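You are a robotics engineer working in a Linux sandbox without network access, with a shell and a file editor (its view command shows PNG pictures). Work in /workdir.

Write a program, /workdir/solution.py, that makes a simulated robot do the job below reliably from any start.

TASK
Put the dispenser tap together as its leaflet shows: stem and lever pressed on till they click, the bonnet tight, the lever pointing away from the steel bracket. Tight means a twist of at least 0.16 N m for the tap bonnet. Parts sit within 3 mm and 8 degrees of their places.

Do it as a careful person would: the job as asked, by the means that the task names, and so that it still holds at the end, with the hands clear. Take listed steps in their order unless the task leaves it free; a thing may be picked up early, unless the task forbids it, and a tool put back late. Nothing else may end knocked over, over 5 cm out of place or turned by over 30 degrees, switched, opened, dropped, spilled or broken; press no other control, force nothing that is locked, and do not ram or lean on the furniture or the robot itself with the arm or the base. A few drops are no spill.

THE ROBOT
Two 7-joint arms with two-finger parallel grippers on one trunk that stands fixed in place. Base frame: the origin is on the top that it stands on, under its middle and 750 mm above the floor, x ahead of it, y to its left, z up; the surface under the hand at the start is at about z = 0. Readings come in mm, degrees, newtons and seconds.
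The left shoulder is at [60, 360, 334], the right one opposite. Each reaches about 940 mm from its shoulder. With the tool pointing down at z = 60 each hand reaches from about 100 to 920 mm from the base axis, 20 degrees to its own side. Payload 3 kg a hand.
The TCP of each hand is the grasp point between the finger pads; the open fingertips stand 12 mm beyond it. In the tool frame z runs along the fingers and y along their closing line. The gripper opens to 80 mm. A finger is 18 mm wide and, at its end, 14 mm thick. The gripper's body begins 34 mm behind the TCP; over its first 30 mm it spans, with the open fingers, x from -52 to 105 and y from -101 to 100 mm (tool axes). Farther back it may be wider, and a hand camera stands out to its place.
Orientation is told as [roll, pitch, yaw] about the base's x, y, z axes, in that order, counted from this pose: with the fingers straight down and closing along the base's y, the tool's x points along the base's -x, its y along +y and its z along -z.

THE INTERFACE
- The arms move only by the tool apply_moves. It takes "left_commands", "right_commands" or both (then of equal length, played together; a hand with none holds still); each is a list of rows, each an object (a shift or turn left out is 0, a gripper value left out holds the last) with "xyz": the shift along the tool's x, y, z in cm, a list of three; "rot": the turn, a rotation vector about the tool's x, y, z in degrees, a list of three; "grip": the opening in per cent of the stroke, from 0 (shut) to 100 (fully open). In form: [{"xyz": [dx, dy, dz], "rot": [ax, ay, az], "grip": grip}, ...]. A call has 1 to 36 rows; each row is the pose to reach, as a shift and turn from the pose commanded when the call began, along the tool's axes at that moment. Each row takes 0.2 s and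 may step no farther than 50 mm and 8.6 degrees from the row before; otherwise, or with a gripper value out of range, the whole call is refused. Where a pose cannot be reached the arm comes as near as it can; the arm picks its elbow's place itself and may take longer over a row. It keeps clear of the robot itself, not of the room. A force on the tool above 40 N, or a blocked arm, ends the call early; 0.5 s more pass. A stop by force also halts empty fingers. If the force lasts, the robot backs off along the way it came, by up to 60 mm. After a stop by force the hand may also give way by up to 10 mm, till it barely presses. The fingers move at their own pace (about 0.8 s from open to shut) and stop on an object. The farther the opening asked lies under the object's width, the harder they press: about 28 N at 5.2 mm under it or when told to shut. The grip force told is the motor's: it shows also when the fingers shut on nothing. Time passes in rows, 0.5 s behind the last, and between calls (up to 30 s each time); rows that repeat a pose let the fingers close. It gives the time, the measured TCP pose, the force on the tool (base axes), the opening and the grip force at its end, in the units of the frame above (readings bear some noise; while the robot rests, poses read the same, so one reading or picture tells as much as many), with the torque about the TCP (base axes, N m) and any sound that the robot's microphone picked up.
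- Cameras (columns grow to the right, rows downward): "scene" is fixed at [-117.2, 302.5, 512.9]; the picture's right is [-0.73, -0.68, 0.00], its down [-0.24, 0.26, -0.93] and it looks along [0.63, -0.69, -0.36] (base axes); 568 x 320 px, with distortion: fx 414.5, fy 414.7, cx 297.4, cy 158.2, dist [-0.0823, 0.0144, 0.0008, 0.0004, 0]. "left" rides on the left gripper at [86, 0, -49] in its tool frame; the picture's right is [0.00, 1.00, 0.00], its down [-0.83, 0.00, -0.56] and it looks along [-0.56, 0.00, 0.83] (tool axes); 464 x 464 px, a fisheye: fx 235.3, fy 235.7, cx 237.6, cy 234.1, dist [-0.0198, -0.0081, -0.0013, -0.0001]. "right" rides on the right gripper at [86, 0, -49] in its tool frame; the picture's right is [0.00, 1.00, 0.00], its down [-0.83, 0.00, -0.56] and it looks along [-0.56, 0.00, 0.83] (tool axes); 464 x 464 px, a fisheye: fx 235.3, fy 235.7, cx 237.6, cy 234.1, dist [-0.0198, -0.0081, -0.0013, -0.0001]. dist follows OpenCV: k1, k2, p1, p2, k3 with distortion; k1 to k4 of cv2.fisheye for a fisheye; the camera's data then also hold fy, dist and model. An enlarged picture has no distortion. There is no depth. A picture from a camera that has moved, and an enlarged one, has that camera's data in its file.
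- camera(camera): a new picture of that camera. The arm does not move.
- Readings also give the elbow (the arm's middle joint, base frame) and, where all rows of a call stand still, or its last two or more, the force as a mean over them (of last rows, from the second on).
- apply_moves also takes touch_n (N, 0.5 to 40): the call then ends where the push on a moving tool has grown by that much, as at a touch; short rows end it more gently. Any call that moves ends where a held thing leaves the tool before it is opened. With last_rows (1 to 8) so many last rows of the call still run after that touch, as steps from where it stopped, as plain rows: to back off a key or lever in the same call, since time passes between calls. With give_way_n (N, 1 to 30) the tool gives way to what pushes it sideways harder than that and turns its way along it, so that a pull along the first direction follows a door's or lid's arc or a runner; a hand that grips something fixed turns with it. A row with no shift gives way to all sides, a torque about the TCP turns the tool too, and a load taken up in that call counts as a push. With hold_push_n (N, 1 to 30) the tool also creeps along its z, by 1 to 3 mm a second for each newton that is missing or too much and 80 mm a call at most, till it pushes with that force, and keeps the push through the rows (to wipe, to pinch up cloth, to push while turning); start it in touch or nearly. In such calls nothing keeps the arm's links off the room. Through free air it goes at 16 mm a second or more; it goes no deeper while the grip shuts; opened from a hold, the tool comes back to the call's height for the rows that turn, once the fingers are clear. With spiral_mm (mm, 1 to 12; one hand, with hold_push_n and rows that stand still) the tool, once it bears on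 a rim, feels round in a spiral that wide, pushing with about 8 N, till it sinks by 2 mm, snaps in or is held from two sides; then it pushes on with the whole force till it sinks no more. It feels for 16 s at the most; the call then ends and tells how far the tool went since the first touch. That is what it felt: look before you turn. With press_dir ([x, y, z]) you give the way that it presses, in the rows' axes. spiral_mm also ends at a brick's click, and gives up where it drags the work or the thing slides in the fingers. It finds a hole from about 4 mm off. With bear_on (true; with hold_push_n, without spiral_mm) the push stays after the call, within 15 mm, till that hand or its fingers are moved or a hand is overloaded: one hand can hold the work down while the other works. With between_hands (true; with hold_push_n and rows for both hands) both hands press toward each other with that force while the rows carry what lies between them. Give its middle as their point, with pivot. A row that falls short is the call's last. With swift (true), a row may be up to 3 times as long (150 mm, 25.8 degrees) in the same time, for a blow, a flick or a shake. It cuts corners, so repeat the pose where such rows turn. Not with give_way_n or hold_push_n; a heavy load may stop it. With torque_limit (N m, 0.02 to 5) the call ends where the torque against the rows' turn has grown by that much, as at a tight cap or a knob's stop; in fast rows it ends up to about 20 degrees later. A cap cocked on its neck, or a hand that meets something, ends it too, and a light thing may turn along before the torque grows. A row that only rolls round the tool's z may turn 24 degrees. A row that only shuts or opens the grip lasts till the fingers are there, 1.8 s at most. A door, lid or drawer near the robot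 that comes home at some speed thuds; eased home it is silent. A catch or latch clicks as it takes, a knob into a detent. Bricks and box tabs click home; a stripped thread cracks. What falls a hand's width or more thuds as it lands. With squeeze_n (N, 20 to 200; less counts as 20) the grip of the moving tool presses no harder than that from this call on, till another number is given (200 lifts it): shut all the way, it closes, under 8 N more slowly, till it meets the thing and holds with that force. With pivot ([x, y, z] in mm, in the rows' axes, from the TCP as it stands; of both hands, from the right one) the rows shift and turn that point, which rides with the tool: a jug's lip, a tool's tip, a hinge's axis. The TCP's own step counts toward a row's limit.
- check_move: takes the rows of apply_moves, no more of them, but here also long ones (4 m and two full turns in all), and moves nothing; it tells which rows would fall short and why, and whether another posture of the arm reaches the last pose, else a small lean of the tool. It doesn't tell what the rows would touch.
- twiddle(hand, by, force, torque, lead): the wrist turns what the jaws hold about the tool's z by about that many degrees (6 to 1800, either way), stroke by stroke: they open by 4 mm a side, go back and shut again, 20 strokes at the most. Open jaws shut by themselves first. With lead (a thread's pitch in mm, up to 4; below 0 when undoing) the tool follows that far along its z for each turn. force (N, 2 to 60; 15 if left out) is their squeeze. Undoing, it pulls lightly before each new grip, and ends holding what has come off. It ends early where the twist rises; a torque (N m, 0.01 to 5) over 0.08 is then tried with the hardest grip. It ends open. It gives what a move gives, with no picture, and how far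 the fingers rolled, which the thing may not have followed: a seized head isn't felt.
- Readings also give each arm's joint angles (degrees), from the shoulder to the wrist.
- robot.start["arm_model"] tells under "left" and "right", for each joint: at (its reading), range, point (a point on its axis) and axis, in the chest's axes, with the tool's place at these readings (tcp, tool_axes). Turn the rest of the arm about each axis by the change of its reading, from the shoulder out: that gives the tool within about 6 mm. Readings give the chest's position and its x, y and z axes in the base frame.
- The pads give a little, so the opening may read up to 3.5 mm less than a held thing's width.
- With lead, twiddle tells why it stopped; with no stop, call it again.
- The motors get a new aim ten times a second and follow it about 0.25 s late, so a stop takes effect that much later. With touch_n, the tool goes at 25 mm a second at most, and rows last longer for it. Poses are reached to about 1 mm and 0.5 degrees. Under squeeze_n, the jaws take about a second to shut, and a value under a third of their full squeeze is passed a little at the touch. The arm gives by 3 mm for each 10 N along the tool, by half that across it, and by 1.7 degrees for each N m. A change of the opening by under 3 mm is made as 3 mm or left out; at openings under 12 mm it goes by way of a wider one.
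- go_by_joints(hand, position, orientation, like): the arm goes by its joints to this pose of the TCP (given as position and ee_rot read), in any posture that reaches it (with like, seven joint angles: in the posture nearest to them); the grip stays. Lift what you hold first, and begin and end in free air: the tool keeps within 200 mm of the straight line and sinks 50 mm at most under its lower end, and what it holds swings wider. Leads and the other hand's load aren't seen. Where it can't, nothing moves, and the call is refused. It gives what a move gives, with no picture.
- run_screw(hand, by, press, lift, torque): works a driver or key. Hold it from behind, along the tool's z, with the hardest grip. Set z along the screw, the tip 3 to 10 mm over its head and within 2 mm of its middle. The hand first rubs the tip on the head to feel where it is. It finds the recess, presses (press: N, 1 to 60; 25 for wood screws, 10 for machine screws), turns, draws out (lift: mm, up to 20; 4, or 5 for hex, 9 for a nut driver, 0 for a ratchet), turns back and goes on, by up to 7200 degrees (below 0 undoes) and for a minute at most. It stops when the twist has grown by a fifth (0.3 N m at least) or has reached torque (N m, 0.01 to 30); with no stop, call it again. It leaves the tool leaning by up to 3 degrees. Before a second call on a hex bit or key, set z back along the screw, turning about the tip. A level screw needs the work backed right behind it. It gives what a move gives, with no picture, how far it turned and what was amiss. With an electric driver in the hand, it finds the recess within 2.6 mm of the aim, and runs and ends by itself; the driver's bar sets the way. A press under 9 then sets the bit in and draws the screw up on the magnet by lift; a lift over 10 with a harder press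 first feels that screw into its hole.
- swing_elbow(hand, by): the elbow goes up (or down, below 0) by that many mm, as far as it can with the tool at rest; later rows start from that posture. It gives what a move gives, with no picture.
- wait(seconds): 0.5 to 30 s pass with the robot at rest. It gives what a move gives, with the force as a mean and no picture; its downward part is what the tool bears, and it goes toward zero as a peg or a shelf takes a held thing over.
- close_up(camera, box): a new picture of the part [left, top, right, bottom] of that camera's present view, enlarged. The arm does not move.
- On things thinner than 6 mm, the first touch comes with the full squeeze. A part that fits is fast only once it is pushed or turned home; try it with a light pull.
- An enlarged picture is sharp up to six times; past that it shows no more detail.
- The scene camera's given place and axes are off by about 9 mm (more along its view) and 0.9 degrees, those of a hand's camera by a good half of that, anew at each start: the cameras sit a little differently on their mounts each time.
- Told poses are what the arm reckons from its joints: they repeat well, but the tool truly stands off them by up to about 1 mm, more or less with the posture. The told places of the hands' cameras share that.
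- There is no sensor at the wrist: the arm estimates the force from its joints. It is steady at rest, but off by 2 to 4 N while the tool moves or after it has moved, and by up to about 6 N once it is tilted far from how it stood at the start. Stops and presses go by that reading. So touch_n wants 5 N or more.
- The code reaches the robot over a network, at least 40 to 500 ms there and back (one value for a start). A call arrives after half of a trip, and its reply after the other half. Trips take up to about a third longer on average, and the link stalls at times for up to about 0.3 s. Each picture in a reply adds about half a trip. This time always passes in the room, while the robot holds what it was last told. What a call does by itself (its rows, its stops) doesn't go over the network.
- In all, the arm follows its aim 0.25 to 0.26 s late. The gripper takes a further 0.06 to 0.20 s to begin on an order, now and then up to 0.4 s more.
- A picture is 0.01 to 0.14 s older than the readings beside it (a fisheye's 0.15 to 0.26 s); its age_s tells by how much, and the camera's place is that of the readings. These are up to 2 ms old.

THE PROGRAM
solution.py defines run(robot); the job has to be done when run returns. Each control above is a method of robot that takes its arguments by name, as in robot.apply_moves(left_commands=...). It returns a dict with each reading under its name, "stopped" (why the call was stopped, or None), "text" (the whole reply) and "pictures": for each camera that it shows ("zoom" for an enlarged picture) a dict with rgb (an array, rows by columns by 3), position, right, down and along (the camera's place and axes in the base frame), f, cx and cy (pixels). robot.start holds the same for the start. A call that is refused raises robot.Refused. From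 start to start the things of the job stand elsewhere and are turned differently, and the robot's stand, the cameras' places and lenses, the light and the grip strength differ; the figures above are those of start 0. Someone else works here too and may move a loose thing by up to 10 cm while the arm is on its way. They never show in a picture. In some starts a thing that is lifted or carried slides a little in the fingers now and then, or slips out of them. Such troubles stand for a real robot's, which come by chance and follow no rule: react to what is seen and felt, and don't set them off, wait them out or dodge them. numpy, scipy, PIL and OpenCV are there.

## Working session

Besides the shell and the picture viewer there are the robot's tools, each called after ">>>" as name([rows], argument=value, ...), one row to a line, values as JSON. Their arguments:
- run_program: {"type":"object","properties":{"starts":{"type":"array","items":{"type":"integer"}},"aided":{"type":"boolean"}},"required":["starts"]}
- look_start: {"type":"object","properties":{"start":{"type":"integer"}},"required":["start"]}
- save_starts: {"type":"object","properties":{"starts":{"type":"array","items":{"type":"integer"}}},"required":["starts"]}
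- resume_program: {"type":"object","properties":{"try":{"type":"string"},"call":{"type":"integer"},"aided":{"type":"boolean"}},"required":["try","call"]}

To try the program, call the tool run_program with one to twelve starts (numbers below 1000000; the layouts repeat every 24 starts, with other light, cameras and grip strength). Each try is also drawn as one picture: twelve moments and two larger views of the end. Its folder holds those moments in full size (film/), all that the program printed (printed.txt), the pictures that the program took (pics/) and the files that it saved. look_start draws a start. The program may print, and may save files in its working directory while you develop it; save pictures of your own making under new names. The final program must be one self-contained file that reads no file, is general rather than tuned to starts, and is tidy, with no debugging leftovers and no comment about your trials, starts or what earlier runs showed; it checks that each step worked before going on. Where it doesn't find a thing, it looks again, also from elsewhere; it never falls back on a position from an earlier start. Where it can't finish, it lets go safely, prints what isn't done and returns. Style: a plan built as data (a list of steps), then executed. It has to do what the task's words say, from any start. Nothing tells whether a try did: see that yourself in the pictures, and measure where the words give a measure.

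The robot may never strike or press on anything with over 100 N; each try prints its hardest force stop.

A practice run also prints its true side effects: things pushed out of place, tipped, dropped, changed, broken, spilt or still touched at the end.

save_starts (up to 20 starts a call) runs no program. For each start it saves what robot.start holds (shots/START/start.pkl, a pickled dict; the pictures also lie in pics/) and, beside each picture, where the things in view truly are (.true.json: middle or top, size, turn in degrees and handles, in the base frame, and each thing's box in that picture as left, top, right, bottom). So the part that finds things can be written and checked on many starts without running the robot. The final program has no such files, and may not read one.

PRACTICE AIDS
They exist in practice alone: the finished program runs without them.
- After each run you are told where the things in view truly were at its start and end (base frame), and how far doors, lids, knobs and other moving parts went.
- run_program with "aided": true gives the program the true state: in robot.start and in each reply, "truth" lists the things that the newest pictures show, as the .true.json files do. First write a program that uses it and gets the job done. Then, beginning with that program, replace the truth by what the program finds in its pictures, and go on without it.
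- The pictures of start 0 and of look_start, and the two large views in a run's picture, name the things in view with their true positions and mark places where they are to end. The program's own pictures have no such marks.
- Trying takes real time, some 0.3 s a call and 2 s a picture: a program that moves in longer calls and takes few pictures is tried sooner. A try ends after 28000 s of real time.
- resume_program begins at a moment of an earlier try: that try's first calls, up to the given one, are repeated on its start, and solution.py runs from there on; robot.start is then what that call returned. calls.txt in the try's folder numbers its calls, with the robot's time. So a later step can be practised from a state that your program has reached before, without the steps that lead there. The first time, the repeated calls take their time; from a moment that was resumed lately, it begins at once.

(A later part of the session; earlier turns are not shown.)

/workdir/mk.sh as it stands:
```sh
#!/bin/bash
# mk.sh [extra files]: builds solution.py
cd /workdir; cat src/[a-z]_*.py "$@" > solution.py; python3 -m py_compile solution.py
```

```bash
cd /workdir && cat src/g_arm.py src/h_eye.py src/b_models.py dbg.py
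```

```text
# ---------------------------------------------------------------- moving the arm

DOWN = np.diag([-1.0, 1, -1])


def tool_axes(roll, pitch, yaw):
    return Rotation.from_euler("xyz", [roll, pitch, yaw], degrees=True).as_matrix() @ DOWN


class Arm:
    """The right arm: its latest readings, the pose that it was last told and its moves."""

    def __init__(self, robot):
        self.robot, self.clicks = robot, 0
        self.note(robot.start)

    def note(self, reply, aim=None):
        self.tool = pose(reply["right_position"], tool_axes(*reply["right_ee_rot"]))
        self.joints = np.array(reply["right_joint angles"])
        self.force, self.torque = np.array(reply["right_wrist_force"]), np.array(reply["right_torque"])
        self.opening, self.squeeze = reply["right_opening"], reply["right_grip_force"]
        self.stopped = reply["stopped"]
        self.clicks += any("snap" in line or "click" in line for line in reply["text"].splitlines() if "heard" in line)
        short = "out of reach" in reply["text"]
        self.aim = self.tool if aim is None or self.stopped or short else aim
        if short:
            raise Failed("the arm cannot get there")

    def play(self, tools, opening=None, **options):
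        steps = [inverse(self.aim) @ tool for tool in tools]
        grip = {} if opening is None else {"grip": float(np.clip(opening / 0.8, 0, 100))}
        rows = [{"xyz": (s[:3, 3] / 10).tolist(), "rot": turn_of(s[:3, :3]).tolist(), **grip} for s in steps]
        self.note(self.robot.apply_moves(right_commands=rows, **options), tools[-1])

    def open(self, opening):
        """Moves the fingers; a jolt may halt them, and then they are told again."""
        for _ in range(3):
            self.play([self.aim] * 2, opening)
            if not self.stopped:
                return

    def move(self, goal, step=8.0, turn_step=5.0, **options):
        """Goes straight to the pose, step mm to a row."""
        step = max(step, np.linalg.norm(goal[:3, 3] - self.aim[:3, 3]) / 32)
        self.play(between(self.aim, goal, step, turn_step) + [goal], **options)

    def approach(self, goal, shares=(0.5, 0.8, 1)):
        """Goes gently to the pose in legs, each making up for the lag of the last; False if it meets something."""
        start = self.tool
        for share in shares:
            tool = nudged(start, share * difference(start, goal))
            for _ in range(2):
                self.move(nudged(tool, np.clip(difference(self.tool, self.aim), -1.5, 1.5)), 3, touch_n=7)
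                if not self.stopped:
                    break
            else:
                return False
        return True

    def sink(self, depth, limit, step):
        """Goes down in short steps, yielding sideways, till it is that deep, pushes with that force or hears a click.

        Gives the push at the end.
        """
        free, floor, clicks = self.force, self.tool[2, 3] - depth, self.clicks
        for _ in range(int((depth + limit / 3) / step) + 2):
            push, left = self.force - free, self.tool[2, 3] - floor
            if push[2] > limit or left < 0.3 or self.clicks > clicks:
                break
            aside = push * (1, 1, 0)
            self.move(shifted(self.aim, 0.1 * unit(aside) * max(np.linalg.norm(aside) - 2.5, 0) - Z * min(step, left + 0.3)))
            if self.stopped:
                break
        return self.force[2] - free[2]

    def relax(self):
        self.move(self.tool)

    def take_posture(self, joints, halvings=3):
        """Goes by the joints; where the robot finds no way, in shorter legs, and the shortest of them straight."""
        tool = tool_at(joints)
        orientation = Rotation.from_matrix(tool[:3, :3] @ DOWN).as_euler("xyz", degrees=True)
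        try:
            self.note(self.robot.go_by_joints(hand="right", position=tool[:3, 3].tolist(),
                                              orientation=orientation.tolist(), like=joints.tolist()), tool)
        except self.robot.Refused:
            if halvings:
                for leg in ((self.joints + joints) / 2, joints):
                    self.take_posture(leg, halvings - 1)
            else:
                self.move(tool, 12)
        if self.stopped:
            raise Failed("the arm was stopped on its way")
        if abs(link_frames(self.joints) - link_frames(joints))[:, :3, 3].max() > 90:
            raise Failed("the arm took another posture than it should")


# ---------------------------------------------------------------- the hand's camera

class Pads:
    """The edges of the finger pads that the camera sees, as a model in the tool's frame."""

    LINES = np.array([((6.73, 2.04, 11.05), (7.2, 8.54, 10.84)), ((-8.82, 1.01, -5.55), (-8.71, 7.01, -5.75)),
                      ((8.89, 9.48, -5), (8.77, 9.49, 8)), ((7.51, 8.05, -6.11), (-7.5, 8.08, -6.11)),
                      ((-8.71, 0.06, -5.5), (-8.6, 0, -1.01))])

    def seen(self, view, frame):
        runs = (self.LINES[:, 1] - self.LINES[:, 0]).repeat(10, axis=0)
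        points = np.linspace(self.LINES[:, 0], self.LINES[:, 1], 10, axis=1).reshape(-1, 3) + Y * view.opening / 2
        points, runs = (np.vstack([a, a * (1, -1, 1)]) for a in (points, runs))
        shown = view.frames(carry(frame, points))
        return points[shown], unit(runs[shown]), np.linalg.norm(runs[shown], axis=1) / 9


def aimed(place, target, yaw):
    """The tool's pose that has the camera at the place, looking at the target, its picture's foot toward yaw."""
    along = unit(np.subtract(target, place))
    right = unit(np.cross(heading(yaw), along))
    return pose(place, np.c_[right, np.cross(along, right), along]) @ inverse(MOUNT)


class Eye:
    """Takes pictures with the right hand's camera and keeps the estimate of how it is mounted."""

    def __init__(self, robot, arm):
        self.robot, self.arm, self.mount = robot, arm, MOUNT
        self.lens = View(robot.start["pictures"]["right"], np.eye(4), 80, np.eye(4))

    def view(self, picture):
        axes = np.c_[picture["right"], picture["down"], picture["along"]] @ MOUNT[:3, :3].T
        tool = pose(self.arm.tool[:3, 3], Rotation.from_matrix(axes).as_matrix())
        return View(picture, tool, self.arm.opening, self.mount)

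    def wide(self):
        return self.view(self.robot.camera(camera="right")["pictures"]["right"])

    def patch(self, middle, half):
        """An enlarged picture of a square of sight lines, given by their slopes to the camera's axis."""
        corners = box(middle[0] + half * np.array([-1, 1]), middle[1] + half * np.array([-1, 1]), [1])
        u, v = self.lens.project(corners).T.reshape(2, 2, 2)
        last = len(self.lens.rgb) - 1
        left, top = np.clip([u[0].max(), v[:, 0].max()], 0, last - 24)
        right, bottom = np.clip([u[1].min(), v[:, 1].min()], [left + 24, top + 24], last)
        reply = self.robot.close_up(camera="right", box=[int(round(a)) for a in (left, top, right, bottom)])
        return self.view(reply["pictures"]["zoom"])

    def close(self, points, border):
        """An enlarged picture of the points, with a border of so many mm."""
        points = carry(inverse(self.arm.tool @ self.mount), points)
        depth = np.maximum(points[:, 2:], 20)
        slopes = np.clip(points[:, :2] / depth, -1.3, 1.3)
        low, high = (slopes - border / depth).min(0), (slopes + border / depth).max(0)
        return self.patch((low + high) / 2, max((high - low).max() / 2, 0.17))

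    def place_by_pads(self, views):
        """Finds where the camera sits from pictures of the fingers; gives the share of their edges that fits."""
        local = [View(view.picture, np.eye(4), view.opening, MOUNT) for view in views]
        sight = unit(-MOUNT[:3, 3])
        sideways = grid(9, 0.9) @ np.array([Y, np.cross(sight, Y), sight])
        found = search(Pads(), local, [pose(sight * d) for d in range(-21, 22, 2)], sideways, 0.9, 4)
        frame, support = max((fit(Pads(), local, f, springs(20, 20, 20, 0.01, 0.01, 0.01), [2, 1.2, 0.8, 0.5, 0.4])
                              for f in found), key=lambda result: result[1])
        self.mount = inverse(frame) @ MOUNT
        return support


# ---------------------------------------------------------------- the things of the job

def ring(radius, height, outward=1):
    """A hole's rim, drawn as a thin disc that stands just proud of the face around it."""
    return lathe((radius, height - 0.1 * outward), (radius, height + 0.05 * outward))


def paddle():
    a = np.radians(np.arange(0, 91, 15))
    outline = np.vstack([np.c_[34 + 5.9 * np.cos(a), s * (5 + 5.9 * np.sin(a))] for s in (1, -1)] + [(6, 7), (6, -7)])
    return np.array([(x, y, z) for x, y in outline for z in (13, 17.05)])


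def along_x(points, height):
    return points[:, ::-1] + Z * height


RIM = 70.6
# The tap's frame: origin on the table under the bore, x toward the bracket's upright.
TAP = Shape(lathe((8, 37.3), (14, 43), (14, RIM)), ring(11.9, RIM), lathe((5.4, 17.6), (6.4, 37.4), sides=24),
            box((42.1, 44.9), (-29.8, 29.8), (0, 66)), box((-24.8, 44.9), (-29.8, 29.8), (0, 2.4)),
            box((-11.7, 11.7), (-51.7, 51.7), (0, 2.39)), along_x(lathe((8, 5), (8, 42.1), sides=24), 50),
            along_x(lathe((13.9, 37), (13.9, 42.1)), 50), *[lathe((5, 2.4), (5, 3.3), sides=20) + y * Y for y in (-42, 42)],
            spacing=1.5)
TAP_BULK = (lathe((8, 17), (14, 43), (14, RIM), sides=16), box((42, 45), (-30, 30), (0, 66)),
            box((0, 42), (-8, 8), (42, 58)), box((37, 64), (-14, 14), (36, 64)), box((-25, 45), (-30, 30), (0, 2.5)),
            box((-12, 12), (-52, 52), (0, 2.5)), *[lathe((6, 0), (6, 5), sides=8) + y * Y for y in (-42, 42)])
NUT = Shape(along_x(lathe((15, 45), (15, 54), sides=16), 50), along_x(lathe((9, 54), (9, 64), sides=16), 50))
# What the body hides of a part that sits in its bore.
BORE = Shape(lathe((11.9, 37), (11.9, 65.5)))
BOARD_TOP = 14.0
PEGS = [lathe((4, BOARD_TOP), (4, 26), sides=16) + (x, y, 0) for x, y in ((51.4, -40), (32.5, -13.2), (50.8, 31.3))]
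BOARD = Shape(box((-82.5, 82.5), (-60, 60), (0, BOARD_TOP)), ring(10.3, BOARD_TOP) + (-54.9, 29.9, 0),
              ring(3.7, BOARD_TOP) + (0.3, 29.9, 0), *PEGS, spacing=2.5)
# The leaflet's frame: origin in the middle of its front foot, x toward its back.
LEAFLET = Shape(np.vstack([box([0], (-210, 210), [0]), box([96], (-210, 210), [265]), box([192], (-210, 210), [0])]), spacing=6)
LEAFLET_BULK = np.vstack([box((0, 192), (-210, 210), [0]), box((94, 98), (-210, 210), [265])])

# The kit next to this one, from the near right corner of its board: that board with its parts, its leaflet and the rest.
OTHER_KIT = (box((0, 178), (0, 600), (0, 140)), box((265, 600), (115, 600), (0, 280)), box((-40, 600), (230, 600), (0, 280)))


class Grip:
    """A way to hold a part: the point held and the tool's pose in the part's frame, the width held and a cost.

    give: how far short of that pose the fingers may stay. twists: how far askew they may close.
    firm: whether it can put the part in. In a rough one the part may sit anyhow: it only takes it to a roomier place.
    """

    def __init__(self, point, tool, width, cost=0.0, give=3, twists=(0,), firm=True, rough=False):
        self.point, self.tool, self.width, self.cost = np.array(point, float), tool, width, cost
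        self.give, self.twists, self.firm, self.rough = give, twists, firm and not rough, rough

    def like(self, tool):
        """The same grip as it has truly come about."""
        return Grip(self.point, tool, self.width, give=self.give, firm=self.firm, rough=self.rough)


def grip_at(point, closing, pitch, depth, width, cost, aside=0, **options):
    """A grip on a point that lies depth beyond the TCP and aside of it, the fingers pitched about their closing line."""
    fingers = turn(pitch * closing) @ (-Z if abs(closing[2]) < 0.5 else X)
    axes = np.c_[np.cross(closing, fingers), closing, fingers]
    cost += abs(aside) / 2 + (pitch % 15 > 0)
    return Grip(point, pose(point - axes @ (aside, 0, depth), axes), width, cost, **options)


class Part:
    """A loose part. Its frame's z is its axis, pointing up when it sits in the tap.

    Heights of its origin in the tap: seat when it is home, landing where it first comes to rest, brink where it
    is about to enter, and entered once it is surely in. fall: how far above its landing it may be let go.
    rests: which way is up, in its own frame, as it lies on a table; handiest first.
    sure: the share of its edges that fits in a good sighting. sway: how far a picture may correct its slant.
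    soft: how far under its width the fingers close, if they are not to shut hard.
    play: how far off the axis it may sit. coils: edges that show only close up. As they fit nearly anyhow,
    an unusual pose must then fit by far better.
    """

    def __init__(self, name, solids, marks, heights, fall, rests, grips, sure, round_=True, sway=2.0, soft=None,
                 clicks=False, play=0.0, coils=()):
        self.name, self.fall, self.grips, self.sure, self.sway, self.play = name, fall, grips, sure, sway, play
        self.seat, self.landing, self.entered, self.brink = heights
        self.rests, self.round, self.soft, self.clicks = [unit(up) for up in rests], round_, soft, clicks
        self.shape, self.doubt = Shape(*solids, *marks, *coils, spacing=0.8, fine=len(coils)), 0.2 if coils else 0.08
        self.crisp = soft is None and not coils
        self.bulk = [cloud if len(cloud) % 40 else cloud[::2] for cloud in solids]
        self.skin = skin(2, *self.bulk)
        self.middle = (self.shape.points.min(0) + self.shape.points.max(0)) / 2
        self.top = self.shape.points[:, 2].max()
        self.radius = np.linalg.norm(self.shape.points - self.middle, axis=1).max()

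    def lying(self, axes, place):
        """Its pose with those axes, its middle over the place and its lowest point level with it."""
        x, y, _ = place - axes @ self.middle
        return pose((x, y, place[2] - (self.shape.points @ axes[2]).min()), axes)

    def resting(self, up, yaws, place):
        """Its poses at the place with that side up, as far as they differ."""
        yaws = yaws[:1] if self.round and abs(up[2]) > 0.99 else yaws
        return [self.lying(turn(yaw * Z) @ swing(up, Z), place) for yaw in yaws]

    def squeezed(self, axis, opening):
        """Its shape between the fingers, which close along that axis of its own."""
        if self.soft is None:
            return self.shape
        share = max(1 - opening / np.ptp(self.shape.points @ axis), 0)
        return Shape(*[c - share * np.outer((c - self.middle) @ axis, axis) for c in self.shape.clouds], spacing=0.8)

    def unspun(self, frame, like):
        """The same pose to this part, but turned about its axis as the other one is."""
        return pose(frame[:3, 3], swing(like[:3, 2], frame[:3, 2]) @ like[:3, :3]) if self.round else frame


def leaning(degrees):
    return turn(-degrees * Y) @ Z


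PITCHES = range(-175, 181, 5)
ASKEW = (0, -10, 10, -20, 20, -30, 30, -40, 40)


def pitch_cost(pitch):
    """Grips from above are best; from below, those that lean far, as they can turn the part over."""
    return abs(pitch) / 10 + max(abs(pitch) - 135, 0) / 3


def round_grips(height, depth, width, cost=0, give=5):
    return [grip_at(height * Z, Y, pitch, depth, width, cost + pitch_cost(pitch), aside, give=give)
            for pitch in PITCHES for aside in (0, -5, 5)]


def stem_grips():
    return [grip_at(height * Z, Y, pitch, 7.5, 7, cost + abs(abs(pitch) - 85) / 8, twists=ASKEW)
            for height, cost in ((27, 0), (31, 1.5), (36, 4)) for pitch in PITCHES]


def lever_grips():
    """By the hub, where the paddle leaves the pads ten degrees of play; or end to end, to roll it right side up."""
    places = [((0, 0, 10), heading(90 + by), 17.9, abs(by) / 6, dict(give=8, twists={0, by, 2 * by, 3 * by}))
              for by in (0, -10, 10)] + [((15.5, 0, 14), X, 48.9, 5, dict(give=5, firm=False))]
    return [grip_at(np.array(point), side * closing, pitch, 6, width, cost + pitch_cost(pitch), aside, **options)
            for point, closing, width, cost, options in places
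            for side in (1, -1) for pitch in PITCHES for aside in (0, -5, 5) if abs(pitch) < 110 or closing is X]


CUP = Part("seal cup", [lathe((5.8, 0), (9.9, 5.8), (9.9, 20))], [ring(4.8, 20)], heights=(46, 46, 67.5, RIM), fall=20,
           rests=[Z, X, -Z], grips=round_grips(17, 7, 19.8, give=3) + round_grips(9, 7, 19.8, 2), sure=0.65, sway=1, soft=5)
STEM = Part("stem", [lathe((2.55, 0), (3.5, 1.22), (3.5, 8.8), sides=24), lathe((7.48, 8.83), (7.48, 10.9)),
                     lathe((3.5, 10.93), (3.5, 37.8), (2.55, 39.04), sides=24)], [], heights=(57.2, 58, 62, RIM), fall=0,
            rests=[leaning(98.4)], grips=stem_grips(), sure=0.52, clicks=True)
SPRING = Part("spring", [lathe((6, 0), (6.5, 0.7), (6.5, 11.4))], [ring(5.35, 11.4), ring(5.35, 0, -1)],
              heights=(68, 68, 90, 96), fall=12, rests=[Z, X], grips=round_grips(7.5, 7, 13.6), sure=0.55, sway=0.2,
              play=1.6, coils=[lathe((6.4, z - 0.1), (6.55, z), (6.4, z + 0.1)) for z in (3, 5.7, 8.4)])
BONNET = Part("bonnet", [lathe((18, 0), (18, 13.1), (11.5, 20.8))], [ring(3.9, 20.8), ring(14.3, 0, -1)],
              heights=(63.3, 67.8, 73, 96), fall=3, rests=[Z, X, -Z], grips=round_grips(8, 5, 36), sure=0.6)
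LEVER = Part("lever", [lathe((8.95, 0), (8.95, 17.1), (8, 18.1)), paddle()], [ring(4, 0, -1)], heights=(84.2, 85.3, 90, 96),
             fall=2, rests=[leaning(22), Y, -Y, -Z], grips=lever_grips(), sure=0.6, round_=False, clicks=True)
PARTS = (CUP, STEM, SPRING, BONNET, LEVER)


# ================================================================ development overlay
import pickle, time, traceback
np.set_printoptions(suppress=True,linewidth=200,precision=1)
LOG=open('log.txt','w')
def log(*a): print(*a,file=LOG); LOG.flush()
NCALL=[0]; CROPS=[]; WK=[]
_print=print
def print(*a,file=None): _print(*a,file=LOG) if file or a[0].startswith('While') else _print(*a)
def overlay(view,pairs,label,extra=None):
    im=view.rgb.astype(np.float32); im=(255*np.clip(im/np.percentile(im,99.5),0,1)**0.7).astype(np.uint8)
    for (model,frame),col in zip(pairs,((0,255,0),(255,0,255),(255,255,0))):
        for u in view.project(carry(frame,model.seen(view,frame)[0])):
            cv2.circle(im,(int(round(u[0]*16)),int(round(u[1]*16))),10,col,-1,cv2.LINE_AA,4)
    n=len(CROPS); CROPS.append(n)
    cv2.putText(im,'%d %s'%(n,label),(4,18),0,0.6,(0,0,0),4); cv2.putText(im,'%d %s'%(n,label),(4,18),0,0.6,(255,255,0),1)
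    cv2.imwrite('o%03d.jpg'%n,im[...,::-1])
    w=WK[0].world
    pickle.dump(dict(pic={k:v for k,v in view.picture.items()},tool=view.tool,op=view.opening,camera=view.camera,frames=[f for m,f in pairs],label=label,extra=extra,
        tap=w.tap,board=w.board,fixed=[(s.shape.clouds,s.margin) for s in w.fixed],seated={p.name:h for p,h in w.seated.items()},places={p.name:f for p,f in w.places.items()},truth=dict(WK[0].robot.truth)),open('o%03d.pkl'%n,'wb'))
    return n
class Spy:
    def __init__(s,r): s.r=r; s.start=r.start if 'right' in r.start.get('pictures',{}) else {**r.wait(seconds=0.5),'pictures':r.camera(camera='right')['pictures']}; s.Refused=r.Refused; s.truth={}
    def __getattr__(s,name):
        f=getattr(s.r,name)
        def g(**k):
            try: r=f(**k)
            except s.Refused as e: log('REFUSED',name,str(e)[:300],k.get('like') and np.array(k['like'])); raise
            NCALL[0]+=1
            for t in r.get('truth',[]) or []: s.truth[t['name']]=t
            if name not in('camera','close_up','check_move'):
                o=' '.join('%s=%s'%(a[:3],b) for a,b in k.items() if a not in('right_commands','left_commands','hand','position','orientation','like'))
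                x=[l for l in r['text'].split('\n') if l and not l.strip().startswith(('left','right_','chest','clock','truth','right joints allow','stopped','stops so far'))]
                q=np.array(r['right_joint angles']); dev=' dev %.0f'%abs(q-k['like']).max() if k.get('like') else ''
                log('#%d t%.0f'%(NCALL[0],r['clock']),name[:2],len(k.get('right_commands',[])) or '',o,np.array(r['right_position']),str(q.round().astype(int).tolist()).replace(' ','') if name[0]=='g' or r['stopped'] else '','F',np.array(r['right_wrist_force']),r['right_torque'][2],'op',r['right_opening'],round(r['right_grip_force']),dev,('STOP '+r['stopped'].replace('(right hand)','')[:70]) if r['stopped'] else '',' / '.join(x)[:300])
            return r
        return g
def pz(part,f): return '%s mid %s tilt %.1f az %.0f yaw %.1f'%(part.name,carry(f,part.middle),angle(f[:3,2],Z),yaw_of(f[:3,2]),yaw_of(f[:3,0]))
_TN={'seal cup':'seal cup','stem':'valve stem','spring':'tap spring','bonnet':'tap bonnet','lever':'blue tap lever'}
def tru(part):
    t=WK[0].robot.truth.get(_TN[part.name]); return 'TRUE %s tilt %s'%(t['centre'],t.get('tilt')) if t else ''
_fh=fit_held
def fit_held(part,view,guess,grip,lifted):
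    f,s=_fh(part,view,guess,grip,lifted); n=overlay(view,[(part.shape,f)],'held %.2f'%s,(part.name,guess,grip.point,grip.tool,grip.width,lifted))
    a,b=inverse(view.tool)@guess,inverse(view.tool)@f
    log('  o%d held'%n,pz(part,f),'sup %.2f'%s,'point',carry(b,grip.point),'moved',carry(b,grip.point)-carry(a,grip.point),difference(a,b)[3:],tru(part)); return f,s
_ol=locate_closely
def locate_closely(part,view,frame,levels):
    f,s=_ol(part,view,frame,levels)
    log('  o%d look'%overlay(view,[(part.shape,f)],'look %.2f'%s,(part.name,frame)),pz(part,f),'sup %.2f'%s,tru(part))
    return f,s
_fi=fit_in_tap
def fit_in_tap(part,views,tap):
    f=_fi(part,views,tap)
    log('  o%d INTAP'%overlay(views[-1],[] if f is None else [(part.shape,f)],'in',(part.name,)),part.name,*(['None'] if f is None else [(f-tap)[:3,3]+Z*tap[2,3],'tilt %.1f yaw %.1f'%(angle(f[:3,2],Z),yaw_of(f[:3,0])),'sup %.2f'%fit(part.shape,views,f,springs(*[.01]*6),[0.5])[1]]),tru(part)); return f
_ti=Worker.tap_in
def _tap_in(self,view):
    t=self.world.tap; f=_ti(self,view); log('  tap',f[:3,3],'by',difference(t,f)[:3],'sight',unit(self.world.tap[:3,3]+70*Z-view.eye)); return f
Worker.tap_in=_tap_in
_rd=World.read
def _read(self,st):
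    _rd(self,st); log('SURVEY tap',self.tap[:3,3],'board',None if self.board is None else self.board[:3,3],*['\n    '+pz(p,f)+' '+tru(p) for p,f in self.places.items()])
World.read=_read
def pitch_of(g): return round(float(np.degrees(np.arctan2(g.tool[2,0],-g.tool[2,2]))))
_bp=Planner.best_pick
def _best(self,frame):
    t=time.time(); r=_bp(self,frame)
    if r[1] is None: log('PICK NONE',pz(self.part,frame))
    else:
        same,grip,reach=r[1]
        log('PICK',self.part.name,'cost %.0f'%r[0],'point',grip.point,'w',grip.width,'rough'*grip.rough,'pitch',pitch_of(grip),'lean %.0f'%angle(reach.goal[:3,2],-Z),'goal',reach.goal[:3,3],'open %.1f'%reach.opening,'q',reach.joints.round(),'%.0fs'%(time.time()-t))
    return r
Planner.best_pick=_best
def _wrap(name,after=None):
    f=getattr(Worker,name)
    def g(self,*a):
        r=f(self,*a); after(self,r); return r
    def h(self,*a):
        log(name.upper(),'call',NCALL[0]); return f(self,*a)
    setattr(Worker,name,g if after else h)
for _n in ('lay_down','feel_in','press','let_go'): _wrap(_n)
_wrap('twist',lambda w,r: log('TWIST %.2f'%r))
_sk=Arm.sink
def _sink(self,*a):
    r=_sk(self,*a); w=WK[0]; log('SUNK push %.1f'%r,'' if w.part is None else 'held at %s'%w.held()[:3,3]); return r
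Arm.sink=_sink
def _save(w):
    W=w.world
    pickle.dump(dict(mount=w.eye.mount,tap=W.tap,board=W.board,fixed=[(s.shape.clouds,s.margin) for s in W.fixed],places={p.name:f for p,f in W.places.items()},seated={p.name:h for p,h in W.seated.items()},clicked=[p.name for p in w.clicked]),open('state%d.pkl'%NCALL[0],'wb'))
def _load(w,path):
    d=pickle.load(open(path,'rb')); W=w.world; N={p.name:p for p in PARTS}
    w.eye.mount,W.tap,W.board=d['mount'],d['tap'],d['board']; W.fixed=[Solid(c,margin=m) for c,m in d['fixed']]
    W.places={N[k]:f for k,f in d['places'].items()}; W.seated={N[k]:h for k,h in d['seated'].items()}; w.clicked={N[k] for k in d['clicked']}
_co=carry_out
RESUME=None
def carry_out(worker,aim,action,*things):
    if not WK:
        WK.append(worker)
        if RESUME: _load(worker,RESUME[0])
    if RESUME and aim in [s[0] for s in PLAN[:RESUME[1]]]: return True
    log('STEP',aim,'call',NCALL[0],'cpu %.0f'%time.process_time()); _save(worker)
    def act(w,*t):
        try: return action(w,*t)
        except Failed as e: raise
    return _co(worker,aim,act,*things)
_run=run
def run(robot):
    try: _run(Spy(robot)); log('END call',NCALL[0],'cpu %.0f'%time.process_time())
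    except Exception: log('CRASH',traceback.format_exc()); raise
```

```bash
cd /workdir && ./mk.sh dbg.py && cat tb.sh lg.sh
```

```text
#!/bin/bash
# tb.sh RUN : troubles per start
for d in /workdir/runs/$(printf %03d $1)_start*; do f=$d/log.txt
echo "== ${d##*start} picks $(grep -c '^PICK' $f) rough $(grep -c ' rough ' $f) laid $(grep -c '^LAY_DOWN' $f) sunk $(grep -c '^SUNK' $f) refused $(grep -c '^REFUSED' $f) tw $(grep '^TWIST' $f | tail -2 | cut -c6- | tr -d '\n') $(grep '^END' $f)"
grep -h "^While\|CRASH\|thud\|passed its limit\|blocked\|changed by as much" $f | sed 's/  */ /g; s/While trying to //; s/\[[-0-9,]*\] F.*STOP//' | cut -c1-150
done
#!/bin/bash
# lg.sh RUN START [pattern-from] [lines] : log without plain moves
f=/workdir/runs/$(printf %03d $1)_start$2/log.txt
if [ -n "$3" ]; then sed -n "/$3/,\$p" $f; else cat $f; fi | grep -v "^#" | sed 's/  */ /g' | cut -c1-${5:-170} | head -${4:-200}
```

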